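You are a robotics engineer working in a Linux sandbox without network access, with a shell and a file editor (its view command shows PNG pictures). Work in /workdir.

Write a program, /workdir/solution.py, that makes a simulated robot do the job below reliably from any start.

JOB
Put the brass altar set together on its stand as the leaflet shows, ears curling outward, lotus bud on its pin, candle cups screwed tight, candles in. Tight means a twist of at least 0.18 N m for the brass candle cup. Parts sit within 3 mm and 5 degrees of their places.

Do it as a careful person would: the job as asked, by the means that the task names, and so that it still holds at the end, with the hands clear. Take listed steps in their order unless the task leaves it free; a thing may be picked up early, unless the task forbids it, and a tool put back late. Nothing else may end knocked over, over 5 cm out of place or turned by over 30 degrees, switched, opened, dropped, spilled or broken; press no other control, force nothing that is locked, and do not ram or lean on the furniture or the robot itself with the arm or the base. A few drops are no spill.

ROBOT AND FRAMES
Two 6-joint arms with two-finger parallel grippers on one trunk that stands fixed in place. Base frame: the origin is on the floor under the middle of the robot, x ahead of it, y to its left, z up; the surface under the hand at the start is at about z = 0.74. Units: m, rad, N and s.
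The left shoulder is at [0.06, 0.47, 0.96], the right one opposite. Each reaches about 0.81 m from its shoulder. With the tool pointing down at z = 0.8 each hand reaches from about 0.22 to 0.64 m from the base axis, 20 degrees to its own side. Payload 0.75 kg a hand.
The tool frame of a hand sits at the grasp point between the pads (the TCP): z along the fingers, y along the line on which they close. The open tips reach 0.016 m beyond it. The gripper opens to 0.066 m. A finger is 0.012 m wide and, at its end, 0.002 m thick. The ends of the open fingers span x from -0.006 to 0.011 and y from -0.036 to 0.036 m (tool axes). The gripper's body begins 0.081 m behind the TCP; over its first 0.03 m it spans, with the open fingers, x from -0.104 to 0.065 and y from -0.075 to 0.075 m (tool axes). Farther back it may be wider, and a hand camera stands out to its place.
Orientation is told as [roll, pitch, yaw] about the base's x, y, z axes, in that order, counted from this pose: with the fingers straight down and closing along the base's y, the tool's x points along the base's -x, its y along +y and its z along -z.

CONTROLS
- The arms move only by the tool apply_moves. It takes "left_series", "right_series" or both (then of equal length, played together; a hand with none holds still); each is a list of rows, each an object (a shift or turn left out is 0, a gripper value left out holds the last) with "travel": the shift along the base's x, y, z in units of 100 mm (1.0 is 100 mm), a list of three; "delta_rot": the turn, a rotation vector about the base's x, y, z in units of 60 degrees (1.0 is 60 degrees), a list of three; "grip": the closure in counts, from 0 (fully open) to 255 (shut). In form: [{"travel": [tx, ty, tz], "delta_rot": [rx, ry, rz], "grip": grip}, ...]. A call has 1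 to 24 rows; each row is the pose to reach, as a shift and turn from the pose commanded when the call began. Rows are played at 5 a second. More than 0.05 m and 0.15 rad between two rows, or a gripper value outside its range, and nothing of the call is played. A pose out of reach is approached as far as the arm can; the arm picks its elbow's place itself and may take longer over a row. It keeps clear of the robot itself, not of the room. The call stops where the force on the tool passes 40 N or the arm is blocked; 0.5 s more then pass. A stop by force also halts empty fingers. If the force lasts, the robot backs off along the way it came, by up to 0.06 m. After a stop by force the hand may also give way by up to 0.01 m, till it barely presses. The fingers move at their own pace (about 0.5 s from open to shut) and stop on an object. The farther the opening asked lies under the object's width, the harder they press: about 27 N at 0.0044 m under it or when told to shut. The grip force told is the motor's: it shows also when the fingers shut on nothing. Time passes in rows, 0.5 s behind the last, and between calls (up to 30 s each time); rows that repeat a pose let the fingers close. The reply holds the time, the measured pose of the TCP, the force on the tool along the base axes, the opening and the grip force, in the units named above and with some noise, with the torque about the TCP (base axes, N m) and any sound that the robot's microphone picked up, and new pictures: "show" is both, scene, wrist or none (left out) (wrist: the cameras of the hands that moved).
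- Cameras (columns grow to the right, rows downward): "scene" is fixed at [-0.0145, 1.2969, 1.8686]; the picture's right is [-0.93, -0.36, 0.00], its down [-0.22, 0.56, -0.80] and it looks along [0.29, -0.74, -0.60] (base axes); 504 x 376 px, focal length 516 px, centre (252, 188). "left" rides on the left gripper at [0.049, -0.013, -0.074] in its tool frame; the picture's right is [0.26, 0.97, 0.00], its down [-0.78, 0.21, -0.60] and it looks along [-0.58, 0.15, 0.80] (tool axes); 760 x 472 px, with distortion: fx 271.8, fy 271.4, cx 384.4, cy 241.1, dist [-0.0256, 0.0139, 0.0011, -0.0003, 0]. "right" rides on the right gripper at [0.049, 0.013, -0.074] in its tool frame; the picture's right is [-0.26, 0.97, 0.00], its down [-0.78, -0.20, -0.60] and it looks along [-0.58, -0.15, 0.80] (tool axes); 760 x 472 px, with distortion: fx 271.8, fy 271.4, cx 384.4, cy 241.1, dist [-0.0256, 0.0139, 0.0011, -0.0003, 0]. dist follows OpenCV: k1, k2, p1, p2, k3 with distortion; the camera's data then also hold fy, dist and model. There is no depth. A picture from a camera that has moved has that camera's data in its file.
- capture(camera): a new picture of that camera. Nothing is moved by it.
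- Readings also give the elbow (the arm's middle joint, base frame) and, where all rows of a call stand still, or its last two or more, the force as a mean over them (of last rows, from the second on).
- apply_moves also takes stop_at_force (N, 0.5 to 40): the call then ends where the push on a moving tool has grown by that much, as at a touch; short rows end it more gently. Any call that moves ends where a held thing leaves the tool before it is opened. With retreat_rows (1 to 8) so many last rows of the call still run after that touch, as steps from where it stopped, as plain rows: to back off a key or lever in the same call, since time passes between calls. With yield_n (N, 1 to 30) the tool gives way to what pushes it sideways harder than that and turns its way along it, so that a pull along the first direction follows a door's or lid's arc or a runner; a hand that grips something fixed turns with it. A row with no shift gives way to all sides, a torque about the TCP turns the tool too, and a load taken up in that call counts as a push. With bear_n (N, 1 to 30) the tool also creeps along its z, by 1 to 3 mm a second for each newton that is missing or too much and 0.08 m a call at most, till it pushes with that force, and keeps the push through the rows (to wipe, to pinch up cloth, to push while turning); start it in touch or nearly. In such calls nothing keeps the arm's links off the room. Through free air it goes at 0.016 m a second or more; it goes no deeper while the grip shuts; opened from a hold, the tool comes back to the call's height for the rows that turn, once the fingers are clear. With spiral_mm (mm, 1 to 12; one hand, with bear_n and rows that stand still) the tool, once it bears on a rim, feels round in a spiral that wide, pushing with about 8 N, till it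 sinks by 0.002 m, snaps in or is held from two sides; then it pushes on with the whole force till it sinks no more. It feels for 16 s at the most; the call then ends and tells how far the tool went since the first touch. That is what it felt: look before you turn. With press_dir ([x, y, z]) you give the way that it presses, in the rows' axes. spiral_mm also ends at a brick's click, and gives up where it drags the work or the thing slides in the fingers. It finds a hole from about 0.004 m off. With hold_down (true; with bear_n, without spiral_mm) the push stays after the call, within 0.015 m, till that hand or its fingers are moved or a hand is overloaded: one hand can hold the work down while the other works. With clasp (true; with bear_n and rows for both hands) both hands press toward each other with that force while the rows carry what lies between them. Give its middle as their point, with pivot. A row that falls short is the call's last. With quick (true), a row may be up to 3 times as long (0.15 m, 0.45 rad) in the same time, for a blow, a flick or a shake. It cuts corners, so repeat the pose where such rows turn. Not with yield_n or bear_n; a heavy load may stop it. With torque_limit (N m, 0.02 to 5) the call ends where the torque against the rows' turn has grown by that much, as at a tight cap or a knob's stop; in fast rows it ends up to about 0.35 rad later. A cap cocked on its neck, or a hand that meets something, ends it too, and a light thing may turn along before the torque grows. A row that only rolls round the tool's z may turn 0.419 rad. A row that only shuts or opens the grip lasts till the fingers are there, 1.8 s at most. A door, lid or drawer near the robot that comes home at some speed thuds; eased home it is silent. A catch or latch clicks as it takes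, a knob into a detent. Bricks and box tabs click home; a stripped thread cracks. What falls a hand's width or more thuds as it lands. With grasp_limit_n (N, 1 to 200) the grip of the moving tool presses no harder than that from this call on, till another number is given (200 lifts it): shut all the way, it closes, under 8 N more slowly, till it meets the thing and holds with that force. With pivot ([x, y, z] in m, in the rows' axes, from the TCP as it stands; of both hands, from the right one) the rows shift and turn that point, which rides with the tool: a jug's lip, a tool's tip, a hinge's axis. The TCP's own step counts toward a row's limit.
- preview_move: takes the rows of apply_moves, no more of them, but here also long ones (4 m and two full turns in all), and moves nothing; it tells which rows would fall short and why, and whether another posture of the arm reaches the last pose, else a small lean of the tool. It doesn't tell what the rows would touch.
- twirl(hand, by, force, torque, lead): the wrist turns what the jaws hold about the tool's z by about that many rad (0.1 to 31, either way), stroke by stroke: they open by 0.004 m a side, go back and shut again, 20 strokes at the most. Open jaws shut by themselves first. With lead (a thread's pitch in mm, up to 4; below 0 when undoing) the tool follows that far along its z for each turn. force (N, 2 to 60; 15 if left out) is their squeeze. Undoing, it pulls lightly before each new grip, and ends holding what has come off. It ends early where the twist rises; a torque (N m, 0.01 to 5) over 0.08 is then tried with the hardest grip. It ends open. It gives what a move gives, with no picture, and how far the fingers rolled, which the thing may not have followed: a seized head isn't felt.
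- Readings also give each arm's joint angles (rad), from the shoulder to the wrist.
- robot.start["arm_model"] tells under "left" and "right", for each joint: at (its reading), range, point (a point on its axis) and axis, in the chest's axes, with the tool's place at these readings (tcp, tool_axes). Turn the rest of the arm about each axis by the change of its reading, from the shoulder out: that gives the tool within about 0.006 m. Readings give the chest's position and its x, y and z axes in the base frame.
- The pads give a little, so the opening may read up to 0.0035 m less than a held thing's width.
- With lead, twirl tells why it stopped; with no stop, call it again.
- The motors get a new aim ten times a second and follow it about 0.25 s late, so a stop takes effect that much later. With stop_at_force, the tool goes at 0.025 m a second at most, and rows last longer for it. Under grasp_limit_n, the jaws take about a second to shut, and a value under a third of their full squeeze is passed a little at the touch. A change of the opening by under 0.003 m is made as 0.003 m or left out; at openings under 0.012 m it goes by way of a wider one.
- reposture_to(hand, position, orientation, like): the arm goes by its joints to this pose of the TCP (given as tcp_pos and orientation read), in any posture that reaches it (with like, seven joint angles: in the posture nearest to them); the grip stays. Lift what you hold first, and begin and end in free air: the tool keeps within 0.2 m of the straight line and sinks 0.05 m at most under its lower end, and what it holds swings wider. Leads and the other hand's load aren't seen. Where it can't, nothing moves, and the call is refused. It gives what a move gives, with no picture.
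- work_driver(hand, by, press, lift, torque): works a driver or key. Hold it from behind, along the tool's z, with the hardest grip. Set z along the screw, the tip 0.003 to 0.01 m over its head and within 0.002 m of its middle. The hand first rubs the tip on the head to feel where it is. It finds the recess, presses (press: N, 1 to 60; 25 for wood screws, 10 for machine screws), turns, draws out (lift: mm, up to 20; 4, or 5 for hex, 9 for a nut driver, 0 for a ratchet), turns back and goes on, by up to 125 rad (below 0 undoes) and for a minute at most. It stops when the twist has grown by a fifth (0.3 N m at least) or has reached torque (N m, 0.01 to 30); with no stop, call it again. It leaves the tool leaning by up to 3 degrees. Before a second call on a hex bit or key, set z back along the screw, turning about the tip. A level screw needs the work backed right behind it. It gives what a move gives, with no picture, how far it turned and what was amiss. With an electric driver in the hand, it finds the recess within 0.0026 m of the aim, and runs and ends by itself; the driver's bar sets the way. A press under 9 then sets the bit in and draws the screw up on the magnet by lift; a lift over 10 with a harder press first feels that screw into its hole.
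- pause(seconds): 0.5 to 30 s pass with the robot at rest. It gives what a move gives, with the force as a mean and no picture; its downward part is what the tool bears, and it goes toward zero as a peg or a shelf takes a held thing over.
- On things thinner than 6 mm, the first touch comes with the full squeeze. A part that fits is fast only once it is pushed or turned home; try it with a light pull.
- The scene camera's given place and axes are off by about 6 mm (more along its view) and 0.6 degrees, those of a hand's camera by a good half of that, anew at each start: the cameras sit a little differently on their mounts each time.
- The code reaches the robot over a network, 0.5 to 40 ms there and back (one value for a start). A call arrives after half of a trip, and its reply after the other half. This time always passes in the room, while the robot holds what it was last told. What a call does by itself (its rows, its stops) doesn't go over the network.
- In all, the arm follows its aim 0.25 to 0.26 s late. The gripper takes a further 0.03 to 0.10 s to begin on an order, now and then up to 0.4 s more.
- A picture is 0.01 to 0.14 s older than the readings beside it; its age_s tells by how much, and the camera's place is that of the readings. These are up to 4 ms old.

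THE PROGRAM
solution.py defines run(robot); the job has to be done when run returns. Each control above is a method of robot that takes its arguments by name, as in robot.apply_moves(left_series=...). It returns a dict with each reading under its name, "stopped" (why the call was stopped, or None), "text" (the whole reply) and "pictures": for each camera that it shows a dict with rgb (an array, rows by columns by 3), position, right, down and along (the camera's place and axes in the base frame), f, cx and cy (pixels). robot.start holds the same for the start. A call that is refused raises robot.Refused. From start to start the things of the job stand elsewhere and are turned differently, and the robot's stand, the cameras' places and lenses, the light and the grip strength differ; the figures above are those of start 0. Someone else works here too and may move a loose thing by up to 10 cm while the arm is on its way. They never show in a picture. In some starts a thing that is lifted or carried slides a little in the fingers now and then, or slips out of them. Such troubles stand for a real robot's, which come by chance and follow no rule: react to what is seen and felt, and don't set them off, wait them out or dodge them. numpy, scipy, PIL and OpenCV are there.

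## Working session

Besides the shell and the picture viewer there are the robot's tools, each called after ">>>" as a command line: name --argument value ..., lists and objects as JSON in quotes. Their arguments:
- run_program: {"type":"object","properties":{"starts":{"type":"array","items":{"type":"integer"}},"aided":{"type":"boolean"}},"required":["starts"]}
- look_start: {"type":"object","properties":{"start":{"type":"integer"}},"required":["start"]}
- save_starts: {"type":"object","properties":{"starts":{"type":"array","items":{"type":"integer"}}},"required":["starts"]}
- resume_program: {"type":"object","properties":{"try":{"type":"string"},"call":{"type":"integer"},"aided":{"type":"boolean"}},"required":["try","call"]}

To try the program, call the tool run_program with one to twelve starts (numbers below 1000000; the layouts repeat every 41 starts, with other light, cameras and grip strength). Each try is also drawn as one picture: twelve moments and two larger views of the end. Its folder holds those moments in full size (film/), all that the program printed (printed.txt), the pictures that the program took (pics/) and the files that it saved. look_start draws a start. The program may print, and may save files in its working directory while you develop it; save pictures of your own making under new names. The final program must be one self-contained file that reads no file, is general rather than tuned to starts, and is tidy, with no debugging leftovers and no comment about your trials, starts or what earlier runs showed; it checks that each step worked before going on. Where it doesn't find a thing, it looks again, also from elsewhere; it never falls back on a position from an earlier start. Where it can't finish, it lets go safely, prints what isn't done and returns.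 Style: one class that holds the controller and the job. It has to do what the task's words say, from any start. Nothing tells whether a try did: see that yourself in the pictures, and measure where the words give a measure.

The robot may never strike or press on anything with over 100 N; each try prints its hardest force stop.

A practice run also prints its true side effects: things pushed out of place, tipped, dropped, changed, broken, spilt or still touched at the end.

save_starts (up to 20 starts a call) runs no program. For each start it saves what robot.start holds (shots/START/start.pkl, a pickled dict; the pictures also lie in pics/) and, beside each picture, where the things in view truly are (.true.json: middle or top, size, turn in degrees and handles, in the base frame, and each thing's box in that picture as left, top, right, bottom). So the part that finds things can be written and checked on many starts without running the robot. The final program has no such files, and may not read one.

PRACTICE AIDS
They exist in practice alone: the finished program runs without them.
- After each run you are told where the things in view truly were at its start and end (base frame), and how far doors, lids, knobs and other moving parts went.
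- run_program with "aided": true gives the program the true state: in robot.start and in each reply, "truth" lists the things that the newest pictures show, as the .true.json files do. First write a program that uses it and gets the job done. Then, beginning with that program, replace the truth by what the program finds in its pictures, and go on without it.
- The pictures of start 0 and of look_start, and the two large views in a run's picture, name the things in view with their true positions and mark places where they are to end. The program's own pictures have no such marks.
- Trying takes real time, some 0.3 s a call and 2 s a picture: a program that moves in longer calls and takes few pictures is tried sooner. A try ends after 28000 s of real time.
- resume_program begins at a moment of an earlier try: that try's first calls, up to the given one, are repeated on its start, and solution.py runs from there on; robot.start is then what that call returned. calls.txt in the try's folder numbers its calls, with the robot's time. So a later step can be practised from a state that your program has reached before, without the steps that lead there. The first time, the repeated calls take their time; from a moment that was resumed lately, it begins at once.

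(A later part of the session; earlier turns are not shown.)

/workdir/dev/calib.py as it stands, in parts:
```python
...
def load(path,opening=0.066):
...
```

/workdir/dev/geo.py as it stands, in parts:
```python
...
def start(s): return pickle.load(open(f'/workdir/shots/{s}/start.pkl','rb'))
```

```bash
cd /workdir; cat src/b_shapes.py; cat src/c_vision.py
```

```text
# ---------------------------------------------------------------- shapes of the parts (mm, origin under the middle)

TURNED = {  # convex pieces as (radius, height) outlines, and the radii of the circles on the top face
    'bell': ([[(22.8, 0), (22.8, 9), (16.8, 17.7), (8.1, 26.1)], [(8, 25.6), (11, 26.6), (11, 30)]], [3.3]),
    'vase': ([[(11.5, 0), (11.5, 2.8), (9, 5.3)], [(9, 5.3), (14.7, 15), (16.8, 22), (16.8, 28.5), (13.7, 33.4), (7.2, 38.3)],
              [(7.2, 38.3), (11, 42), (11, 45)]], [3.3]),
    'pan': ([[(10, 0), (28.9, 7.4), (28.9, 14.7)]], [26.7, 9.3, 3.2]),
    'neck': ([[(10.2, 0), (10.2, 2), (7.1, 5.2)], [(7.1, 5.2), (11.9, 7.8), (11.9, 15.5), (7.2, 19)],
              [(7.2, 19), (10.4, 21), (10.4, 24)]], [3.2]),
    'cup': ([[(12, 0), (13.3, 1.5), (13.3, 28)], [(13.3, 28), (15.9, 33), (15.9, 34)]], [8.1]),
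    'bud': ([[(10.4, 0), (10.4, 1), (7.5, 3.4)],
             [(7.5, 3.4), (12.3, 8.2), (13.5, 16.3), (11.6, 24.6), (5.8, 31.9), (0.6, 37)]], []),
    'candle': ([[(6.5, 0), (6.5, 57.4), (3, 63)]], []),
}
ROD_SPAN, ROD_TOP, FOOT_TOP, PLATE_TOP = 135.2, 161, 36, 38.6
SOCKET_SPAN, SOCKET_TOP, POT_TOP = 48.5, 61.8, 74
SLOTS, CANDLE_HOLES = (12.4, 67.4), (-38, -82)
EAR_OUTER = [(-5.3, 0), (-3.6, 12.2), (2.9, 24.4), (12, 32.9), (22, 38.9)]
EAR_INNER = [(5.3, 0), (7.4, 12.1), (12.6, 23.8), (18.7, 29.5), (23.8, 34.3)]
SIGNS = list(itertools.product((-1, 1), repeat=2))


def ring(radius, z, x=0, y=0, count=28):
    angles = np.arange(count) * 2 * np.pi / count
    return np.c_[x + radius * np.cos(angles), y + radius * np.sin(angles), np.full(count, float(z))]


def lathe(outline, x=0, y=0, count=28):
    return np.vstack([ring(radius, z, x, y, count) for radius, z in outline])


def oblong(a, b, z, x=0, y=0):
    return np.array([[x - a, y - b, z], [x + a, y - b, z], [x + a, y + b, z], [x - a, y + b, z]], float)


def block(levels, x=0, bevel=0):
    """A stack of oblongs, each (half length, half width, height)."""
    cuts = [(0, bevel), (bevel, 0)] if bevel else [(0, 0)]
    return np.vstack([oblong(a - i, b - j, z, x) for a, b, z in levels for i, j in cuts])


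def prism(points, half_width):
    return np.array([[x, y, z] for x, z in points for y in (-half_width, half_width)], float)


def make_shape(solids, marks=(), rim_only=False):
    """Edges, faces and bounding primitives of a union of convex solids, with flat loops drawn on it."""
    solids = [np.asarray(solid, float) * MM for solid in solids]
    planes, ends, normals = [], [], []
    for solid in solids:
        hull = ConvexHull(solid)
        planes.append(hull.equations[np.unique(hull.equations.round(5), axis=0, return_index=True)[1]])
        face, corner = np.nonzero(hull.neighbors > np.arange(len(hull.neighbors))[:, None])
        sides = hull.equations[np.c_[face, hull.neighbors[face, corner]], :3]
        bent = (sides[:, 0] * sides[:, 1]).sum(1) < 0.9999
        ends.append(solid[hull.simplices[face[:, None], (corner[:, None] + [1, 2]) % 3]][bent])
        normals.append(sides[bent])
    sharp = [(sides[:, 0] * sides[:, 1]).sum(1) < 0.82 for sides in normals]
    for loop in marks:
        ends.append(np.stack([loop, np.roll(loop, -1, 0)], 1) * MM)
        normals.append(np.tile(UP, (len(loop), 2, 1)))
        sharp.append(np.ones(len(loop), bool))
    low, high = np.array([s.min(0) for s in solids]), np.array([s.max(0) for s in solids])
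    centres, halves, middle = (low + high) / 2, (high - low) / 2, (low.min(0) + high.max(0)) / 2
    turned = [norm((s - c)[:, :2], axis=1).max() < 1.01 * h[:2].min() for s, c, h in zip(solids, centres, halves)]
    corners = np.vstack(solids)
    return Record(solids=solids, corners=corners, planes=np.vstack(planes),
                  first=np.cumsum([0] + [len(p) for p in planes[:-1]]), ends=np.vstack(ends),
                  normals=np.vstack(normals), sharp=np.concatenate(sharp), rim_only=rim_only,
                  centres=centres, halves=halves, rounding=halves[:, 0] * turned,
                  middle=middle, radius=norm(corners - middle, axis=1).max())


def make_shapes():
    shapes = {}
    for kind, (pieces, circles) in TURNED.items():
        top = pieces[-1][-1][1]
        shapes[kind] = make_shape([lathe(piece, count=36) for piece in pieces], [ring(r, top) for r in circles])
    rods = (-ROD_SPAN, ROD_SPAN)
    shapes['stand'] = make_shape(
        [block([(184.1, 64, 8.4), (185, 64.9, 10.4), (185, 64.9, 21.4), (184.6, 64.5, 22.9), (183.5, 63.4, 24),
                (182, 61.9, 24.4)], bevel=1.5),
         block([(51, 38.1, 24.4), (51, 38.1, 28.4)]), block([(46.1, 32.1, 28.4), (46.1, 32.1, PLATE_TOP)])]
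        + [lathe([(34, 24.4), (34, 29.6), (26.3, FOOT_TOP)], x, count=40) for x in rods]
        + [lathe([(2.9, FOOT_TOP), (2.9, ROD_TOP)], x, count=16) for x in rods],
        [ring(5.7, PLATE_TOP, 28.1 * i, 16.1 * j, 16) for i, j in SIGNS])
    shapes['holder'] = make_shape([block([(100, 22, 0), (100, 22, 20)])], [oblong(4.1, 6.7, 20, x) for x in SLOTS])
    shapes['pot'] = make_shape(
        [block([(40, 26, 48.7), (40, 26, POT_TOP)]), block([(37, 19.7, 25.8), (40.3, 28.3, 35.8), (40.3, 28.3, 48.7)], bevel=4)]
        + [block([(9.5, 10.6, 44.9), (9.5, 10.6, SOCKET_TOP)], 47.6 * i) for i in (-1, 1)]
        + [lathe([(3.6, 0), (7.3, 25.8)], 28.1 * i, 15.9 * j, 12) for i, j in SIGNS],
        [oblong(36.1, 22.4, POT_TOP)] + [oblong(4.45, 6.6, SOCKET_TOP, SOCKET_SPAN * i) for i in (-1, 1)])
    shapes['lid'] = make_shape(
        [block([(34.4, 20, 0), (34.4, 20, 6.5)]),
         np.vstack([block([(39.3, 27.1, 6.5), (39.3, 27.1, 10.1)], bevel=4.8),
                    block([(33.1, 20.4, 20.2), (11.1, 11.3, 30.4)], bevel=2)]),
         lathe([(10.7, 28.4), (10.7, 39.4)]), lathe([(3, 39.4), (3, 47.7), (1.5, 50)], count=12)])
    shapes['ear'] = make_shape(
        [block([(2.5, 4.9, -14.5), (3.8, 6.2, -11.7), (3.8, 6.2, 0)]), prism(ring(4.8, 0, 25.9, 38.4, 16)[:, :2], 8)]
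        + [prism(EAR_OUTER[i:i + 2] + EAR_INNER[i:i + 2], 8) for i in range(4)], rim_only=True)
    return shapes


def finger_solids(opening):
    """Blade, heel and root of both fingers in tool axes; their inner faces close in toward the tips."""
    def slab(points):
        return np.array([[x, opening / MM / 2 + 0.099 * (15 - z) + side * thick, z]
                         for x, z, thick in points for side in (0, 1)])
    blade = slab([(-2.6, 15.3, 1.8), (7.1, 15.3, 1.8), (16.1, -30.5, 17.6), (19.5, -44, 19.7), (-26.9, -51.6, 20)])
    heel = slab([(x, z, 19.7) for x, z, _ in ring(9.6, 0, 16.5, -50, 16)])
    root = slab([(-26.9, -51.6, 19.7), (16.9, -51.6, 19.7), (16.9, -81, 21), (-22.4, -81, 21)])
    return [solid * [1, side, 1] for solid in (blade, heel, root) for side in (1, -1)]


def distance_to(shape, points):
    """Distance of points, given in the shape's axes, from the boxes and cylinders round its pieces."""
    beyond = abs(points[..., None, :] - shape.centres) - shape.halves
    flat = np.maximum(beyond[..., :2] + shape.rounding[:, None], 0)
    side = np.hypot(flat[..., 0], flat[..., 1]) - shape.rounding
    return np.hypot(np.maximum(side, 0), np.maximum(beyond[..., 2], 0)).min(-1)


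# ---------------------------------------------------------------- pictures

def camera_pose(picture):
    axes = np.array([picture['right'], picture['down'], picture['along']], float).T
    return frame(picture['position'], Rotation.from_matrix(axes).as_matrix())


def make_view(picture):
    """A picture with its lens, its log colours, their slopes, and how much each pixel differs from the table."""
    colours = cv2.GaussianBlur(np.log(picture['rgb'].astype(np.float32) + 25), (0, 0), 0.7)
    colours = colours * np.float32(np.sqrt(3)) + colours.mean(2, keepdims=True) * np.float32(3 ** -0.5 - 3 ** 0.5)
    warmth = (colours[..., 0] - colours[..., 2]) / np.float32(np.sqrt(3))
    soft = cv2.GaussianBlur(colours, (0, 0), 0.8)
    return Record(rgb=picture['rgb'], colours=colours, foreground=np.clip(warmth / 0.3, 0, 1),
                  slopes=[cv2.Sobel(soft, cv2.CV_32F, i, 1 - i, scale=0.25) for i in (1, 0)],
                  focal=np.array([picture['f'], picture.get('fy', picture['f'])]),
                  centre=np.array([picture['cx'], picture['cy']]), lens=np.array(picture.get('dist', np.zeros(5))),
                  free=np.ones(warmth.shape, np.float32), pose=camera_pose(picture))


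def pixels(view, points):
    """Pixels of points given in the camera's axes; points far outside the field of view stay outside."""
    flat = points[..., :2] / np.maximum(points[..., 2:], 1e-3)
    x, y = flat[..., 0], flat[..., 1]
    k1, k2, p1, p2, _ = view.lens
    square = np.minimum(x * x + y * y, 4)
    gain = 1 + k1 * square + k2 * square ** 2 + np.clip(2 * p1 * y + 2 * p2 * x, -0.1, 0.1)
    return np.stack([x * gain + p2 * square, y * gain + p1 * square], -1) * view.focal + view.centre


def project(view, points):
    return pixels(view, (points - view.pose[:3, 3]) @ view.pose[:3, :3])


def sample(image, spots):
    """Bilinear samples at a 2-D array of pixels; zero outside the picture."""
    return cv2.remap(image, np.clip(spots, -9, 9999).astype(np.float32), None, cv2.INTER_LINEAR)


def silhouette(view, solids, pose):
    """The pixels that convex solids cover."""
    covered = np.zeros(view.free.shape, np.uint8)
    for solid in solids:
        points = carry(inv(view.pose) @ pose, solid)
        front, back = points[points[:, 2] >= 0.004], points[points[:, 2] < 0.004]
        if len(front):
            share = (front[:, None, 2:] - 0.004) / (front[:, None, 2:] - back[:, 2:])
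            points = np.vstack([front, (front[:, None] + share * (back - front[:, None])).reshape(-1, 3)])
            points = points / points[:, 2:]
            loop = points[cv2.convexHull(points[:, :2].astype(np.float32), returnPoints=False)[:, 0]]
            loop = np.linspace(loop, np.roll(loop, -1, 0), 12, endpoint=False, axis=1).reshape(-1, 3)
            cv2.fillPoly(covered, [(np.clip(pixels(view, loop), -2e4, 2e4) * 16).astype(np.int32)], 1, shift=4)
    return covered


def hidden(shape, points, eye):
    """Which points the shape hides from the eye, all in the shape's axes."""
    here = points @ shape.planes[:, :3].T + shape.planes[:, 3]
    there = shape.planes[:, :3] @ eye + shape.planes[:, 3]
    with np.errstate(divide='ignore', invalid='ignore'):
        share = here / (here - there)
    enter = np.maximum.reduceat(np.where(here > 0, np.where(there > 0, 2, share), 0), shape.first, axis=1)
    leave = np.minimum.reduceat(np.where((here <= 0) & (there > 0), share, 1), shape.first, axis=1)
    return (enter < leave).any(1)


def outline(view, shape, pose, others=(), spacing=3.0, rim_only=False):
    """Evenly spaced points on the visible edges of a shape, with their pixels and outward normals."""
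    eye = carry(inv(pose), view.pose[None, :3, 3])[0]
    facing = ((eye - shape.ends[:, :1]) * shape.normals).sum(2) > 0
    limb = facing[:, 0] != facing[:, 1]
    rim_only = rim_only or shape.rim_only
    edges = np.nonzero(limb if rim_only else limb | (facing[:, 0] & shape.sharp))[0]
    start, along = shape.ends[edges, 0], shape.ends[edges, 1] - shape.ends[edges, 0]
    sight = start + along / 2 - eye
    counts = norm(np.cross(along, sight), axis=1) / np.maximum((sight ** 2).sum(1), 9e-4) * view.focal[0] / spacing
    marks = np.arange(0.5, counts.sum() - 1e-6)
    i = np.searchsorted(np.cumsum(counts), marks)
    points = start[i] + along[i] * (1 - (np.cumsum(counts)[i] - marks) / counts[i])[:, None]
    outward = shape.normals[edges[i]].sum(1)
    outward /= norm(outward, axis=1)[:, None] + 1e-9
    across = np.cross(along[i], points - eye)
    across *= (np.where((across * outward).sum(1) < 0, -1, 1) / (norm(across, axis=1) + 1e-12))[:, None]
    spots = project(view, carry(pose, points))
    keep = sample(view.free, spots[None])[0] > 0.99 if len(i) else np.zeros(0, bool)
    keep[keep] = ~hidden(shape, (points + 2e-4 * outward)[keep], eye)
    if rim_only:
        keep[keep] = ~hidden(shape, (eye + 3 * (points + 3e-4 * across - eye))[keep], eye)
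    for other, place in others:
        relative = inv(place) @ pose
        origin = carry(relative, eye[None])[0]
        ends = carry(relative, points + 2e-4 * outward)
        rays = ends - origin
        share = np.clip((rays @ (other.middle - origin)) / (rays * rays).sum(1), 0, 1)
        near = keep & (norm(origin + share[:, None] * rays - other.middle, axis=1) < other.radius)
        if near.any():
            keep[near] = ~hidden(other, ends[near], origin)
    points, spots = points[keep], spots[keep]
    tangent = project(view, carry(pose, points + 1e-3 * along[i][keep])) - spots
    normals = tangent[:, ::-1] * [1, -1] / (norm(tangent, axis=1)[:, None] + 1e-12)
    side = ((project(view, carry(pose, points + 1e-4 * across[keep])) - spots) * normals).sum(1)
    return Record(points=points, spots=spots, normals=normals * np.where(side < 0, -1, 1)[:, None],
                  limb=limb[edges[i]][keep], share=keep.mean() if len(keep) else 0.0)


def edges_near(view, line, reach):
    """Offsets and strengths of the colour steps along each normal of an outline."""
    steps = np.arange(-reach, reach + 0.01, 0.5)
    normals = line.normals[:, None]
    spots, tangents = line.spots[:, None] + steps[:, None] * normals, normals[..., ::-1] * [-1, 1]
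    change = sum(sample(view.colours, spots + 0.7 * normals + k * tangents)
                 - sample(view.colours, spots - 0.7 * normals + k * tangents) for k in (-1, 0, 1)) / 3
    size = norm(change, axis=2) * (sample(view.free, spots) > 0.99)
    before, at, after = size[:, :-2], size[:, 1:-1], size[:, 2:]
    peak = (at >= before) & (at > after) & (before > 0) & (after > 0)
    fine = np.clip((before - after) / np.minimum(before - 2 * at + after, -1e-6), -1, 1) / 4
    return steps[1:-1] + fine, peak * (at ** 2 / (at ** 2 + 0.15 ** 2)) ** 2


def pull(edges, at, width):
    """How far, and how surely, the picture's edges pull outline points that have moved by `at`."""
    offsets, strengths = edges
    offsets = offsets - at[:, None]
    weights = strengths * np.exp(-0.5 * (offsets / width) ** 2)
    total = weights.sum(1)
    return (weights * offsets).sum(1) / (total + 1e-9), total / (total + 0.25)


def pixel_slopes(view, pose, line):
    """Pixel shift along each normal for a step of the thing (shift, and turn about its origin)."""
    axes, levers = view.pose[:3, :3], line.points @ pose[:3, :3].T
    points = (pose[:3, 3] + levers - view.pose[:3, 3]) @ axes
    flat = line.normals * view.focal / points[:, 2:]
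    shift = np.c_[flat, -(flat * points[:, :2]).sum(1) / points[:, 2]] @ axes.T
    return np.c_[shift, np.cross(levers, shift)]


def lever(offset):
    """Turns a step about one point into the same step about a point that lies `offset` from it."""
    matrix = np.eye(6)
    matrix[:3, 3:] = np.cross(np.eye(3), offset).T
    return matrix


def contrast(view, line, poses, depth=2.0):
    """For each pose: summed foreground inside less outside the outline, and the number of points seen."""
    spots = project(view, carry(poses, line.points))
    seen = sample(view.free, spots)
    step = sample(view.foreground, spots - depth * line.normals) - sample(view.foreground, spots + depth * line.normals)
    return (step * seen).sum(1), seen.sum(1)


def edginess(view, line, poses):
    """For each pose: summed strength of the colour steps across the outline, and the number of points seen."""
    spots = project(view, carry(poses, line.points))
    seen = sample(view.free, spots)
    x, y = (sample(slope, spots) for slope in view.slopes)
    nx, ny = line.normals[:, :1], line.normals[:, 1:]
    across, along = ((x * nx + y * ny) ** 2).sum(2), ((y * nx - x * ny) ** 2).sum(2)
    return (np.maximum(across - 2 * along, 0) / (across + 0.15 ** 2) * seen).sum(1), seen.sum(1)


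def match(views, shape, poses, others=(), measures=(contrast, edginess), spacing=4.0):
    """How well the pictures show the shape at each of some nearby poses (0 to 1), and on how many points."""
    base = poses[norm(poses[:, :3, 3] - poses[:, :3, 3].mean(0), axis=1).argmin()]
    score, count = np.zeros(len(poses)), np.zeros(len(poses))
    for measure in measures:
        total, count = np.zeros(len(poses)), np.zeros(len(poses))
        for view in views:
            line = outline(view, shape, base, others, spacing, rim_only=measure is contrast)
            if len(line.points) >= 6:
                value, seen = measure(view, line, poses)
                total, count = total + value, count + seen
        score += total / (count + 8) / len(measures)
    return score, count


def lattice(*ranges):
    """All combinations of evenly spaced values; each range is (half extent, step)."""
    axes = [np.arange(-round(extent / step), round(extent / step) + 1) * step for extent, step in ranges]
    return np.stack(np.meshgrid(*axes, indexing='ij'), -1).reshape(-1, len(axes))
```

```bash
cd /workdir; cat dev/exp_base.py; cat dev/exp3.py; cat dev/t12.py
```

```text
import pickle
np.set_printoptions(suppress=True,precision=1,linewidth=170)
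ERR0=dict(left=[0.02065, 0.00686, -0.00031, -0.06173, 0.02679, -0.07835, 0.00532, 0.00427, 9e-05, -0.00834, -0.00243, 0.00079, -0.00461, -0.00114, 0.00193, 0.00333, -0.00238, -2e-05, 0.01261, -0.00188, 0.00535],
 right=[-0.0025, -0.00452, -0.00266, -0.00711, -0.03729, 0.0079, -0.00892, 0.00085, -0.00132, -0.00077, 0.00367, -0.0001, 0.00114, 0.00257, -0.00294, -0.00384, 0.00035, -0.00014, -0.00091, -0.00264, 0.00405])
K=np.array([1e3]*3+[57.3]*3)
class X:
    def __init__(s,robot):
        s.robot=robot; s.log=[]; s.arms={}
        for h in('left','right'):
            a=s.arms[h]=make_arm(h,robot.start); a.errors=np.array(ERR0[h]); a.drag=np.array([.2,.55,.45,.3,.35,.3])*DEG
        s.take(robot.start)
        for a in s.arms.values(): a.aim=a.q.copy(); a.sag=np.zeros(6)
    def take(s,reply):
        s.reply=reply
        for a in s.arms.values():
            a.q=read_arm(a,reply)[0]; a.pose=true_pose(a,a.q); a.opening=reply[a.side+'_opening']
        if reply['stopped'] or 'reach' in reply['text']: print('!!',reply['stopped'],[l for l in reply['text'].split('\n') if 'reach' in l])
    def play(s,a,aims,grip=None,**kw):
        aims=np.array(aims); grips=grip if isinstance(grip,list) else [grip]*len(aims)
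        for i in range(0,len(aims),24):
            steps=gap(forward(a,aims[i:i+24]),forward(a,a.aim))
            rows=[dict(travel=list(d[:3]*10),delta_rot=list(d[3:]/(60*DEG)),**({} if g is None else dict(grip=g))) for d,g in zip(steps,grips[i:])]
            s.take(s.robot.apply_moves(**{a.side+'_series':rows},**kw)); a.aim=aims[i:i+24][-1]
            if s.reply['stopped']: a.aim=a.q.copy(); break
    def follow(s,a,path,learn=True,hold=0,**kw):
        path=np.array(path); q0=a.q; d=np.diff(np.vstack([q0,path]),axis=0)
        sense=np.clip(d*len(path)/(0.08*DEG),-1,1); aims=path+sense*a.drag-a.sag
        s.play(a,list(aims)+[aims[-1]]*hold,**kw)
        if learn: s.learn(a,q0,sense[-1],.4)
    def learn(s,a,q0,sense,gain):
        moved=(abs(a.q-q0)>.15*DEG)&(abs(sense)>.99); lag=a.aim+a.sag-a.q
        a.sag=a.sag-np.where(moved,gain*(lag-sense*a.drag),lag-np.clip(lag,-a.drag*1.3,a.drag*1.3))
        if s.v: print('      dq',np.degrees(a.q-q0),'lag',' '.join('%5.2f'%x for x in np.degrees(a.aim-a.q)),'sag',' '.join('%5.2f'%x for x in np.degrees(a.sag)))
    v=False
    def swing(s,a,goal,**kw):
        q=joints_for(a,goal); q0=a.q; T=forward(a,q); like=np.zeros(7); like[a.index]=q*a.sense; t=s.reply['t']
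        s.take(s.robot.reposture_to(hand=a.side,position=T[:3,3].tolist(),orientation=Rotation.from_matrix(T[:3,:3]@pointing(0,0).T).as_euler('xyz').tolist(),like=like.tolist()))
        a.aim=q; s.learn(a,q0,np.sign(q-q0),.4)
    def glide(s,a,goal,step=.01,**kw):
        d=gap(goal,a.pose); n=int(max(norm(d[:3])/step,norm(d[3:])/.08))+1
        s.follow(a,joints_for(a,np.array([nudged(a.pose,d*(i+1)/n) for i in range(n)]),a.q),**kw)
    def grip(s,a,g,n=4,**kw): s.play(a,[a.aim]*n,g,**kw)
    def tell(s,a,goal,tag=''):
        e=gap(a.pose,goal); h=np.arctan2(*(goal[1::-1,3]-a.shoulder[1::-1])); U=turn(h*UP); r=s.reply
        print(tag,r['t'],'err',e[:3]@U*1e3,e[3:]@U*57.3,'F',np.array(r[a.side+'_contact_force'])@U,'M',' '.join('%.2f'%m for m in r[a.side+'_torque']),'open %.1f'%(a.opening*1e3),r[a.side+'_finger_force'])
    def pic(s,h,tag=''):
        o=s.robot.capture(camera=h); a=s.arms[h]
        s.log.append(dict(tag=tag,cam=h,pic=o['pictures'][h],truth=o.get('truth'),q=a.q,poses={k:b.pose for k,b in s.arms.items()},last={k:v for k,v in s.reply.items() if k not in('pictures','truth','arm_model')}))
        return o
    def near(s,o,p,r=.08): print([(t['name'][6:],t['centre'],{k:v for k,v in t.items() if k in('tilt','yaw','roll','pitch')}) for t in o.get('truth',[]) if norm(np.subtract(t['centre'][:2],p[:2]))<r])
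    def save(s): pickle.dump(s.log,open('log.pkl','wb'))
    def hand(s,a,p,tilt,ahead=0,off=0):
        h=np.arctan2(p[1]-a.shoulder[1],p[0]-a.shoulder[0])+off*DEG
        return frame(np.array(p)-ahead*np.array([np.cos(h),np.sin(h),0]),pointing(tilt*DEG,h))
    def hand(s,a,p,tilt,ahead=0,off=0):
        h=np.arctan2(p[1]-a.shoulder[1],p[0]-a.shoulder[0])+off*DEG
        return frame(np.array(p)-ahead*np.array([np.cos(h),np.sin(h),0]),pointing(tilt*DEG,h))@frame([0,.0023 if a.side=='left' and ahead else 0,0])
    def see(s,a,p,tag,r=.04):
        o=s.pic(a.side,tag); print('   ',tag,[(t['name'][6:10],t['centre'][:2],t['foot_top_z'],t['yaw'],t['tilt']) for t in o.get('truth',[]) if norm(np.subtract(t['centre'][:2],p[:2]))<r])
    def pick(s,a,B,tag,up=.06,**kw):
        print(tag,'q',np.degrees(joints_for(a,shifted(B,up*UP))),np.degrees(joints_for(a,B)))
        s.swing(a,shifted(B,(1.0-B[2,3])*UP)); s.swing(a,shifted(B,up*UP))
        for d in(.03,.008,0): s.glide(a,shifted(B,d*UP))
        s.grip(a,255,**kw); s.tell(a,B,'shut'); G=shifted(B,up*UP); s.glide(a,shifted(B,.02*UP)); s.glide(a,G); s.tell(a,G,'lift'); s.see(a,B[:3,3],tag); s.swing(a,shifted(B,(1.0-B[2,3])*UP))
    def lower(s,a,T,ds,tag='in'):
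        for d in ds: G=shifted(T,d*MM*UP); s.glide(a,G,learn=False); s.tell(a,G,tag+' %d'%d)
    def above(s,a,T):
        s.swing(a,shifted(T,.04*UP))
        for d in(20,10,4): G=shifted(T,d*MM*UP); s.glide(a,G)
        s.tell(a,G,'above')
def run(robot):
    s=X(robot); L,R=s.arms['left'],s.arms['right']
    s.swing(R,s.hand(R,[.3,-.5,1.0],10)); seat=.776; rod=[.5302,.0951]
    for tag,p,z,off,h in(('bell',[.3533,.2283],20,0,.03),('vase',[.3476,.143],34,0,.045),('pan',[.6,.2203],21,-20,.015),('neck',[.4594,.1854],20.5,0,.024),('cup',[.4009,.3862],22,0,0)):
        s.pick(L,s.hand(L,p+[.74+z*MM],45,.002,off),tag)
        T=s.hand(L,rod+[.901+z*MM],45,.002); s.above(L,T); s.see(L,rod,'above')
        if tag=='cup': break
        d=(seat-.901)*1000; s.lower(L,T,[-4,-14]+([d+10] if d<-30 else [])+[d-3,d-8]); s.see(L,rod,'down'); seat+=h
        s.glide(L,shifted(T,d*MM*UP),learn=False); s.grip(L,0); s.tell(L,shifted(T,d*MM*UP),'open'); s.glide(L,shifted(T,.03*UP),step=.02); s.see(L,rod,'left')
        s.swing(L,shifted(T,.08*UP))
    s.lower(L,T,[-3,-8,-12]); s.see(L,rod,'down')
    s.save()
from calib import *
np.set_printoptions(suppress=True,linewidth=150)
P=dict(s=.1,y0=-.1,zt=15.1,xa=-2.3,xb=7.3,tt=1.9,xf=-25.6,zf=-49,xk=16.,zk=-28.,tk=16.5,xh=16.5,zh=-46.5,rh=9.5,tb=22.5,xs=16.8,xs2=-26,tf=22.,xm=16.,ts=22.)
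def solids(q,op):
    p=NS(**q)
    def slab(pts): return np.array([[x,op/2+p.y0+p.s*(p.zt-z)+k*t,z] for x,z,t in pts for k in(0,1)])
    a=np.arange(16)*np.pi/8
    S=[slab([(p.xa,p.zt,p.tt),(p.xb,p.zt,p.tt),(p.xk,p.zk,p.tk),(p.xm,-44,p.tb),(p.xf,p.zf,p.tf)]),slab([(p.xh+p.rh*np.cos(t),p.zh+p.rh*np.sin(t),p.tb) for t in a]),slab([(p.xf,p.zf,p.tb),(p.xs,p.zf,p.tb),(p.xs,-81,p.ts),(p.xs2,-81,p.ts)])]
    return [s*[1,m,1] for m in(1,-1) for s in S]
def shape(q,op): S=make_shape(solids(q,op)); S.rim=True; return S
views=[];cams=[]
for s in range(40):
    d=pickle.load(open(f'../shots/{s}/start.pkl','rb'))
    for h in('left','right'):
        v=make_view(d['pictures'][h]); cams.append(NS(T0=inv(tool(d,h))@v.T,x=np.zeros(6))); v.cam=len(cams)-1; v.op=66.; v.op0=66; v.wo=10; views.append(v)
        if s==0:
            for f,op in zip(dict(left=['005','007','009','012','014','016'],right=['018','021','023','025','027','030'])[h],(50,35,19,10,0,66)):
                u=make_view(dict(d['pictures'][h],rgb=cv2.imread(f'../runs/007_start0/pics/{f}_{h}.png')[:,:,::-1].copy())); u.cam=v.cam; u.op=u.op0=float(op); u.wo=10 if op==66 else 2.5
                if op: views.append(u)
#[:3,3]*1000 for c in cams[:6]],1).tolist())
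S=shape(P,66); g=np.arange(-10,10.1,2)/1000; D=np.array(list(itertools.product(g,g,g)))
for v in views:
    if v.op!=66: continue
    c=cams[v.cam]; v.T=c.T0
    dark=cv2.GaussianBlur(np.clip((v.log[...,1]-np.log(70+25))/.5,-1,1),(0,0),2); o=outline(v,S,np.eye(4),gap=8)
    uv=pixels(v,carry(inv(v.T),(o.X-D[:,None]).reshape(-1,3))).reshape(len(D),-1,2); c.x[:3]=D[(sample(dark,uv+5*o.n)-sample(dark,uv-5*o.n)).mean(1).argmax()]
keys=list(P); P1=dict(P); nc=len(cams); nv=len(views); n=6*nc+nv+len(keys)
for sg in [6,6,5,5,5,4,4,4,3,3,3,2,2,2,1.5,1.5,1,1]:
    V0=np.vstack(solids(P,66)); dV=np.array([(np.vstack(solids({**P,k:P[k]+1e-3},66))-V0) for k in keys]+[np.vstack(solids(P,66.001))-V0]); SH={}
    H=np.zeros((n,n)); r=np.zeros(n); Q=[]
    for i,v in enumerate(views):
        c=cams[v.cam]; v.T=nudge(c.T0,c.x,c.T0[:3,3]); key=round(v.op,2); S=SH[key]=SH.get(key) or shape(P,v.op)
        o=outline(v,S,np.eye(4),gap=4); s,g=edge_profile(v,o,np.ceil(3*sg)); J=pix_jac(v,o.X,o.n)
        d=dV[:,S.E[o.e,0]]*(1-o.t[:,None])+dV[:,S.E[o.e,1]]*o.t[:,None]
        A=np.c_[-J,-np.cross(o.X-v.T[:3,3],J),(d*J).sum(2).T]; cols=np.r_[6*v.cam+np.arange(6),6*nc+nv+np.arange(len(keys)),6*nc+i]
        e,w=pull(s,g,np.zeros(len(J)),sg); Q.append((w*(abs(e)<1)).mean()); w=w/(2*sg*sg)*(5 if v.cam<2 else 1)*.2
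        H[np.ix_(cols,cols)]+=A.T@(A*w[:,None]); r[cols]+=A.T@(w*e)
    w0=np.r_[np.tile([1/.0025]*3+[1/.005]*3,nc),[v.wo for v in views],[100 if k=='s' else .3 for k in keys]]**2
    m0=np.r_[-np.ravel([c.x for c in cams]),[v.op0-v.op for v in views],[P1[k]-P[k] for k in keys]]
    x=np.linalg.solve(H+np.diag(w0),r+w0*m0)
    for i,c in enumerate(cams): c.x+=x[6*i:6*i+6]
    for i,v in enumerate(views): v.op+=x[6*nc+i] if v.op0!=66 else 0
    for i,k in enumerate(keys): P[k]+=x[6*nc+nv+i]
    print(sg,np.mean(Q).round(2),end='; ')
print({k:round(float(x),3) for k,x in P.items()}); E=np.array([c.x for c in cams])*([1e3]*3+[57.3]*3)
print(E[:2].round(2),E[::2].mean(0).round(2),E[1::2].mean(0).round(2),E.std(0).round(2))
cv2.imwrite('v/a.png',mont([draw(views[i],[(shape(P,views[i].op),np.eye(4))],1,(0,110,760,362),img=(255*(views[i].rgb/255.)**.55).astype('u1')) for i in(5,8,4,10)],2))
```

View /workdir/start0/pics/000_scene.png

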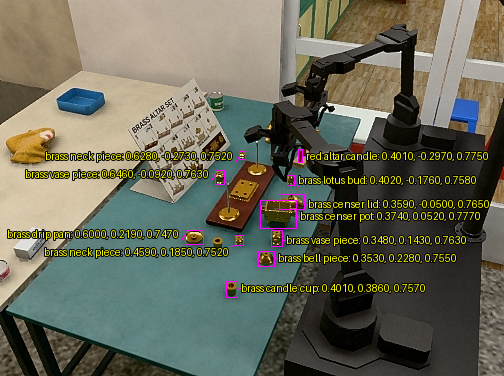

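```bash
cd /workdir; cat dev/calib.py; cat dev/t10.py; cat dev/show.py dev/mont.py; sed -n 1,200p dev/vis.py | grep -n "def " ; python3 - <<'E'
import pickle,json
d=pickle.load(open('shots/0/start.pkl','rb'))
print(d.keys())
print(json.load(open('shots/0/pics/'+sorted(__import__('os').listdir('shots/0/pics'))[-1])) if 0 else sorted(__import__('os').listdir('shots/0/pics')))
E
```

```text
from models import *
import pickle,sys,json,os,itertools
from mont import mont
R0=np.diag([-1.,1,-1])
def tool(st,h): return frame(st[h+'_tcp_pos'],Rot.from_euler('xyz',st[h+'_orientation']).as_matrix()@R0)
def shapes(P):
    S={k:make_shape(*build(k,p)) for k,p in P.items()}
    for k in('fingers','ear'):
        if k in S: S[k].rim=True
    return S
def teal(v):
    l=v.log; return np.clip(((l[...,2]-l[...,0])+0.15)/0.3,0,1)
def load(path,opening=0.066):
    L=pickle.load(open(path,'rb')); views=[]
    for i,l in enumerate(L):
        if l['cam']=='scene' or abs(l['last'][l['cam']+'_opening']-opening)>0.002: continue
        v=make_view(l['pic']); v.i=i; v.h=l['cam']; v.tool=tool(l['last'],v.h); v.T0=v.T.copy(); v.st=l['last']; v.tag=l['tag']; views.append(v)
    for h in('left','right'):
        vs=[v for v in views if v.h==h]
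        if not vs: continue
        m=np.percentile([v.rgb[...,1] for v in vs],75,axis=0)<105
        m=cv2.dilate(cv2.morphologyEx(m.astype(np.uint8),cv2.MORPH_OPEN,np.ones((3,3))),np.ones((9,9)))
        for v in vs: v.free=m==0
    return L,views
def coarse(v,items):
    t=cv2.GaussianBlur(teal(v),(0,0),1.5); t[~v.free]=0.5
    for rng,st,off in((7,1.0,4),(1.5,0.5,2)):
        X=[];N=[]
        for i,(S,T) in enumerate(items):
            o=outline(v,S,T,items[:i]+items[i+1:],gap=6); X.append(carry(T,o.X[o.limb])); N.append(o.n[o.limb])
        X=np.vstack(X);N=np.vstack(N); best=(-1e9,None)
        if len(X)<10: return
        g=np.radians(np.arange(-rng,rng+.01,st))
        for r in itertools.product(g,g,g):
            T=nudge(v.T,np.r_[0,0,0,r],v.tool[:3,3]); uv=pixels(v,carry(inv(T),X))
            s=(sample(t,(uv+off*N)[None])-sample(t,(uv-off*N)[None])).sum()
            if s>best[0]: best=(s,T)
        v.T=best[1]
def fit(views,things,P,free,sigmas,fixobj=False,psig=3.):
    keys=[(n,k) for n in free for k in P[n]]; nv=len(views); no=len(things); n=6*nv+6*no+len(keys)
    Pin={a:dict(b) for a,b in P.items()}
    for sg in sigmas:
        SH=shapes(P); dV={}
        for a,k in keys:
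            q=dict(P[a]); q[k]+=0.01; s,m=build(a,q); dV[a,k]=(np.vstack(list(s)+list(m))/1000-SH[a].V)/0.01
        items=[(SH[t.kind],t.T) for t in things]; obs=[]
        for a,v in enumerate(views):
            for b,t in enumerate(things):
                if np.linalg.norm(t.T[:3,3]-v.T[:3,3])>0.45: continue
                o=outline(v,*items[b],items[:b]+items[b+1:],gap=2.5)
                if len(o.X)<6: continue
                s,g=edge_profile(v,o,np.ceil(3*sg)); Xw=carry(t.T,o.X); J=pix_jac(v,Xw,o.n); S=SH[t.kind]
                cols=list(range(6*a,6*a+6))+list(range(6*nv+6*b,6*nv+6*b+6)); Jl=[-J,-np.cross(Xw-v.tool[:3,3],J),J,np.cross(Xw-t.T[:3,3],J)]
                for c,key in enumerate(keys):
                    if key[0]==t.kind:
                        d=dV[key]; d=d[S.E[o.e,0]]*(1-o.t[:,None])+d[S.E[o.e,1]]*o.t[:,None]
                        Jl.append(((d@t.T[:3,:3].T)*J).sum(1)[:,None]); cols.append(6*nv+6*no+c)
                obs.append((s,g,np.hstack(Jl),np.array(cols),a))
        x=np.zeros(n); w0=np.zeros(n); m0=np.zeros(n)
        for a,v in enumerate(views):
            w0[6*a:6*a+6]=getattr(v,'w',[1/.006]*3+[1/.08]*3); D=v.T@inv(v.T0)
            m0[6*a:6*a+6]=-np.r_[carry(D,v.tool[:3,3])-v.tool[:3,3],Rot.from_matrix(D[:3,:3]).as_rotvec()]
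        for b,t in enumerate(things):
            i=6*nv+6*b; w0[i:i+6]=t.w; m0[i:i+6]=np.r_[t.T0[:3,3]-t.T[:3,3],Rot.from_matrix(t.T0[:3,:3]@t.T[:3,:3].T).as_rotvec()]
        for c,(a,k) in enumerate(keys): i=6*nv+6*no+c; w0[i]=100 if k in FIX.get(a,()) else 1/psig*3; m0[i]=Pin[a][k]-P[a][k]
        for it in range(4):
            H=np.diag(w0**2); r=w0**2*(m0-x); q=np.zeros((nv,2))
            for s,g,J,c,a in obs:
                d,w=pull(s,g,J@x[c],sg); q[a]+=[(w*(abs(d)<1)).sum(),len(w)]; w=w/(sg*sg*2)
                H[np.ix_(c,c)]+=J.T@(J*w[:,None]); r[c]+=J.T@(w*d)
            x+=np.linalg.solve(H,r)
        for a,v in enumerate(views): v.T=nudge(v.T,x[6*a:6*a+6],v.tool[:3,3]); v.q=q[a]
        for b,t in enumerate(things): t.T=nudge(t.T,x[6*nv+6*b:6*nv+6*b+6],t.T[:3,3])
        for c,(a,k) in enumerate(keys): P[a][k]+=x[6*nv+6*no+c]
        print(sg,(q[:,0].sum()/q[:,1].sum()).round(3),end='; ',flush=True)
    print()
FIX=dict(stand=('a','b','top'),bell=('h',),vase=('h',),neck=('h',),cup=('h',),pan=(),bud=('h',),candle=('h',),holder=('a','h'),pot=('h',),lid=('h',))
def things_of(L,P):
    out=[]
    for t in truth_things(L):
        k=NAMES[t['name']]
        if k in P and k!='ear':
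            T=upright(*t['centre'][:2],t['foot_top_z'][0],np.radians(t['yaw'])); out.append(NS(kind=k,T=T,T0=T.copy(),w=np.array([1/.0002]*2+[1/.0001]+[1/.0005]*2+[1/.003])))
    return out
def errs(v):
    D=v.T@inv(v.T0); return (carry(D,v.tool[:3,3])-v.tool[:3,3])*1000,np.degrees(Rot.from_matrix(D[:3,:3]).as_rotvec())
def showP(P,names):
    for a in names: print(' '+a+'=dict('+','.join(f'{k}={v:.1f}' for k,v in P[a].items())+'),')
if __name__=='__main__':
    L,views=load('../runs/005_start0/log.pkl'); P=P0
    P['stand'].update(rod=135,fr=33,pa=50,qa=45); P['holder'].update(s0=12,s1=68)
    things=things_of(L,P); SH={k:make_shape(*build(k,p)) for k,p in P.items()}
    for v in views: coarse(v,[(SH[t.kind],t.T) for t in things])
    fit(views,things,P,[],[5,4]); fit(views,things,P,['stand','holder'],[5,4,4,3,3]); fit(views,things,P,list(P),[3,2,2,1.5,1.5,1,1])
    showP(P,P)
    for v in views: p,r=errs(v); print(v.i,v.h[0],v.tag,v.q.round(),p.round(1),r.round(1),'tool',(r@v.tool[:3,:3]).round(1),np.round(v.st[v.h+'_joint angles'],2)[[0,1,3,4,5,6]])
    pickle.dump((views,things,P),open('cal0.pkl','wb'))
import pickle,sys
exec(open('../src/a_head.py').read())
from scipy.optimize import least_squares
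np.set_printoptions(suppress=True,precision=2,linewidth=170)
st=pickle.load(open('../shots/0/start.pkl','rb')); views,things,P=pickle.load(open('cal1.pkl','rb'))
for h in('left','right'):
    arm=make_arm(h,st); print(arm)
    vs=[v for v in views if v.h==h and v.q[0]/v.q[1]>0.45]; R=[]
    for v in vs:
        v.qq,pose=read_arm(arm,v.st); q=np.array(v.st[h+'_joint angles'])[arm.index]*arm.sense
        R.append(np.r_[gap(pose,forward(arm,q))*[1e3,1e3,1e3,57,57,57],gap(pose,forward(arm,v.qq))*[1e3,1e3,1e3,57,57,57],abs(inverse(arm,forward(arm,q),q)-q).max()])
    print(np.mean(R,0),np.std(R,0))
    def res(x):
        return np.r_[np.ravel([gap(v.T,true_pose(arm,v.qq,x)@nudged(inv(v.tool)@v.T0,x[MOUNT]))*[1e3,1e3,1e3,170,170,170] for v in vs]),x[:6]/.1,x[6:12]/.02,x[12:15]/.004,x[15:18]/.006,x[18:]/.03]
    r=least_squares(res,np.zeros(21),loss='cauchy'); print(h,np.round(r.x,5).tolist()); e=r.fun[:-21].reshape(-1,6); print(np.median(abs(e),0),e.std(0))
import pickle,cv2,numpy as np,sys
from mont import mont
L=pickle.load(open(sys.argv[1],'rb'))
idx=eval(sys.argv[2]); nc=int(sys.argv[3]) if len(sys.argv)>3 else 3
ims=[]
for i in idx:
    l=L[i]; im=np.zeros((472,760,3),np.uint8); a=l['pic']['rgb'][:,:,::-1]
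    if l['cam']!='scene': a=a[::-1,::-1]
    im[:a.shape[0],:a.shape[1]]=a
    cv2.putText(im,f"{i} {l['tag']}",(5,25),0,0.8,(0,255,255),2); ims.append(im)
cv2.imwrite('/workdir/dev/v/a.png',mont(ims,nc))
print(len(L))
import pickle,numpy as np,cv2,sys
def mont(ims,nc):
    h,w=ims[0].shape[:2]
    while len(ims)%nc: ims.append(np.zeros_like(ims[0]))
    return np.vstack([np.hstack(ims[i:i+nc]) for i in range(0,len(ims),nc)])
if __name__=='__main__':
  for g in range(0,36,12):
    ims=[]
    for s in range(g,g+12):
        d=pickle.load(open(f'shots/{s}/start.pkl','rb'))
        im=d['pictures']['scene']['rgb'][:,:,::-1].copy()
        cv2.putText(im,str(s),(5,25),0,1,(0,0,255),2)
        ims.append(im)
    cv2.imwrite(f'dev/v/scenes{g}.png',mont(ims,4))
6:def frame(p=(0,0,0),R=np.eye(3)):
8:def turn(v): return Rot.from_rotvec(v).as_matrix()
9:def upright(x,y,z,yaw=0.): return frame((x,y,z),turn([0,0,yaw]))
10:def carry(T,X): return np.asarray(X)@T[:3,:3].T+T[:3,3]
12:def ring(r,z,x=0,y=0,n=28):
15:def lathe(prof,x=0,y=0,n=28): return np.vstack([ring(r,z,x,y,n) for r,z in prof])
16:def rect(a,b,z,x=0,y=0): return np.array([[x-a,y-b,z],[x+a,y-b,z],[x+a,y+b,z],[x-a,y+b,z]],float)
17:def block(lv,x=0,y=0): return np.vstack([rect(a,b,z,x,y) for a,b,z in lv])
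19:def make_shape(solids,marks=()):
35:def hidden(shape,X,eye):
41:def make_view(pic):
45:def pixels(v,C):
48:def project(v,X): return pixels(v,carry(inv(v.T),np.reshape(X,(-1,3))))
49:def rays(v,uv):
53:def on_level(v,uv,z):
55:def outline(v,shape,T,others=(),gap=3.):
80:def sample(img,P): return cv2.remap(img,P[...,0].astype(np.float32),P[...,1].astype(np.float32),cv2.INTER_LINEAR,borderMode=cv2.BORDER_REPLICATE)
81:def edge_profile(v,o,reach):
88:def pull(s,g,at,sigma):
94:def pix_jac(v,Xw,n):
97:def nudge(T,d,about):
99:def silhouette(v,shape,T,img=None,val=1):
112:def draw(v,items,k=2,roi=None,flip=True,img=None):
dict_keys(['stopped', 'text', 't', 'left_tcp_pos', 'left_orientation', 'left_contact_force', 'left_torque', 'left_opening', 'left_finger_force', 'left_joint angles', 'left_elbow', 'right_tcp_pos', 'right_orientation', 'right_contact_force', 'right_torque', 'right_opening', 'right_finger_force', 'right_joint angles', 'right_elbow', 'chest position', 'chest axes', 'pictures', 'arm_model'])
['000_left.json', '000_left.png', '000_left.true.json', '000_right.json', '000_right.png', '000_right.true.json', '000_scene.json', '000_scene.png', '000_scene.true.json']
```

```bash
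cd /workdir/dev; python3 - <<'E'
import pickle
L=pickle.load(open('../runs/005_start0/log.pkl','rb'))
print([(i,l['tag'],l['cam'][0]) for i,l in enumerate(L)])
L=pickle.load(open('../runs/009_start0/log.pkl','rb'))
print([(i,l['tag'],l['cam'][0]) for i,l in enumerate(L)])
E
python3 show.py ../runs/005_start0/log.pkl "[2,10,20,30,40,48]" 2; cat ../runs/010_start0/printed.txt | head -70; ls ../runs/010_start0
```

```text
[(0, 'cup', 'l'), (1, 'cup', 'l'), (2, 'cup', 'l'), (3, 'bell', 'l'), (4, 'bell', 'l'), (5, 'bell', 'l'), (6, 'pan', 'l'), (7, 'pan', 'l'), (8, 'pan', 'l'), (9, 'neck', 'l'), (10, 'neck', 'l'), (11, 'neck', 'l'), (12, 'pot', 'l'), (13, 'pot', 'l'), (14, 'pot', 'l'), (15, 'stand', 'l'), (16, 'stand', 'l'), (17, 'stand', 'l'), (18, 'stand', 'l'), (19, 'bell', 'r'), (20, 'bell', 'r'), (21, 'bell', 'r'), (22, 'ear_s', 'r'), (23, 'ear_s', 'r'), (24, 'ear_s', 'r'), (25, 'candle', 'r'), (26, 'candle', 'r'), (27, 'candle', 'r'), (28, 'ear_l', 'r'), (29, 'ear_l', 'r'), (30, 'ear_l', 'r'), (31, 'bud', 'r'), (32, 'bud', 'r'), (33, 'lid', 'r'), (34, 'lid', 'r'), (35, 'lid', 'r'), (36, 'pot', 'r'), (37, 'pot', 'r'), (38, 'pot', 'r'), (39, 'plate', 'r'), (40, 'plate', 'r'), (41, 'plate', 'r'), (42, 'stand', 'r'), (43, 'stand', 'r'), (44, 'stand', 'r'), (45, 'stand', 'r'), (46, 'grip', 'r'), (47, 'grip', 'r'), (48, 'grip', 'r'), (49, 'shut', 'l'), (50, 'grip', 'r'), (51, 'half', 'l'), (52, '', 's')]
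[(0, 'hover', 'l'), (1, 'at', 'l'), (2, 'shut', 'l'), (3, 'lifted', 'l'), (4, 'above', 'l'), (5, 'above', 'r'), (6, 'in', 'l'), (7, 'in', 'r')]
53
bell q [-41.8  12.7 145.5   1.  -24.6   6.1] [-41.7  27.7 144.1   1.9 -38.1   5.1]
shut 9.8 err [ 1.  -0.2 -0.3] [-0.1 -0.5 -0.1] F [-2.6 -1.4  3.6] M 0.06 0.14 0.01 open 44.8 26.6
lift 12.4 err [-3.3  1.2 -2.8] [ 0.   0.7 -0.1] F [-0.9  0.2 -6.7] M -0.08 -0.09 0.06 open 44.8 26.6
    bell [('bell', [0.351, 0.232], [0.797, 0.828], -74.0, 1)]
above 17.7 err [-0.  -1.2 -1.7] [-0.3 -0.1 -0. ] F [ 0.4 -0.  -1.3] M 0.09 0.07 0.00 open 44.8 27.1
    above [('bell', [0.529, 0.093], [0.904, 0.934], -73.0, 0)]
in -4 18.4 err [-0.5  0.2 -0.2] [-0.4 -0.   0.1] F [ 1.3  0.1 -0.9] M 0.05 0.06 0.00 open 44.8 26.6
in -14 19.1 err [-0.7  0.3  1.2] [-0.  -0.1 -0.1] F [ 0.6  1.1 -0.2] M 0.11 0.02 -0.02 open 44.8 26.8
in -115 21.9 err [1.5 4.7 2.7] [-0.3 -0.4  0.4] F [-3.   1.3 -0.3] M 0.09 0.08 0.00 open 44.8 27.0
in -128 23.1 err [1.3 2.9 3.6] [-0.7 -0.2  0.5] F [-4.8  2.5  2.4] M -0.01 -0.07 0.00 open 44.8 26.5
!! None ["left hand out of reach, approached as far as the arm can: row 1 (row 1: the arm can't take that pose from this posture; short by 0.008 m and 0.035 rad)"]
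in -133 24.0 err [2.5 3.5 9. ] [-0.2  0.1  0.4] F [-5.8  2.   6.4] M -0.08 -0.08 0.03 open 44.8 26.9
    down [('bell', [0.53, 0.094], [0.776, 0.806], -72.0, 0)]
open 28.0 err [ 1.7 -7.5  3.3] [-1.5 -0.8 -1.4] F [ 1.4  0.6 -2.6] M 0.01 -0.04 0.08 open 65.8 0.0
    left [('bell', [0.529, 0.095], [0.776, 0.806], -73.0, 0)]
vase q [-50.8  15.7 133.6   0.2 -15.6   7. ] [-50.7  27.7 132.9   1.6 -27.    5.5]
shut 41.8 err [-3.9  8.7 -6. ] [1.6 1.4 1.7] F [-1.5 -0.2  2.1] M 0.06 0.10 -0.04 open 33.5 27.3
lift 44.4 err [-2.8  1.  -2.3] [0.2 0.8 0.4] F [-0.4 -0.9 -6.1] M -0.08 -0.05 0.04 open 33.5 27.0
    vase [('vase', [0.349, 0.143], [0.803, 0.849], 37.0, 1)]
above 49.5 err [-0.5  0.5 -0.3] [-0.5 -0.1  0.5] F [-0.2 -0.3 -0.5] M 0.02 0.09 0.03 open 33.5 27.4
    above [('bell', [0.529, 0.095], [0.776, 0.806], -73.0, 0), ('vase', [0.533, 0.093], [0.91, 0.957], 47.0, 2)]
in -4 50.2 err [-0.1 -1.   0.5] [ 0.3  0.1 -0.4] F [ 0.6  1.  -1. ] M 0.06 0.12 0.02 open 33.5 26.8
in -14 51.1 err [ 1.5 -1.2  7.2] [ 0.1 -1.1 -0.3] F [ 0.9 -1.1  4.8] M 0.11 0.10 0.02 open 33.4 26.7
!! stopped in row 7 (left hand): the held thing left the tool; the commanded pose is now the measured one []
in -84 53.2 err [ 2.1  1.2 19.9] [ 0.  -0.9 -0.1] F [-3.6 -0.3  3. ] M -0.04 -0.01 -0.01 open 5.7 27.3
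in -97 54.6 err [ 8.2  2.1 29.3] [ 0.8 -3.7 -0.6] F [-1.   1.4  9.1] M 0.00 -0.02 -0.05 open 3.1 27.0
in -102 56.0 err [ 8.7  1.6 33.3] [ 0.2 -3.7  0.2] F [ 1.3  0.4 10.3] M -0.10 -0.05 -0.02 open 3.0 26.7
    down [('bell', [0.529, 0.095], [0.776, 0.806], -73.0, 0)]
open 59.0 err [ 2.5 -0.6 13.9] [ 0.7 -1.1 -0.9] F [ 1.1 -0.7  0.6] M 0.02 -0.02 -0.02 open 65.8 0.0
Traceback (most recent call last):
  File "solution.py", line 230, in run
    s.glide(L,shifted(T,d*MM*UP),learn=False); s.grip(L,0); s.tell(L,shifted(T,d*MM*UP),'open'); s.glide(L,shifted(T,.03*UP),step=.02); s.see(L,rod,'left')
                                                                                                 ~~~~~~~^^^^^^^^^^^^^^^^^^^^^^^^^^^^^^
  File "solution.py", line 192, in glide
    s.follow(a,joints_for(a,np.array([nudged(a.pose,d*(i+1)/n) for i in range(n)]),a.q),**kw)
    ~~~~~~~~^^^^^^^^^^^^^^^^^^^^^^^^^^^^^^^^^^^^^^^^^^^^^^^^^^^^^^^^^^^^^^^^^^^^^^^^^^^^^^^^^
  File "solution.py", line 179, in follow
    s.play(a,list(aims)+[aims[-1]]*hold,**kw)
    ~~~~~~^^^^^^^^^^^^^^^^^^^^^^^^^^^^^^^^^^^
  File "solution.py", line 174, in play
    s.take(s.robot.apply_moves(**{a.side+'_series':rows},**kw)); a.aim=aims[i:i+24][-1]
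           ~~~~~~~~~~~~~~~~~~~^^^^^^^^^^^^^^^^^^^^^^^^^^^^^^^^
Refused: row 1 steps farther than a row can; nothing moved
calls.txt
film
film.png
pics
printed.txt
solution.py
```

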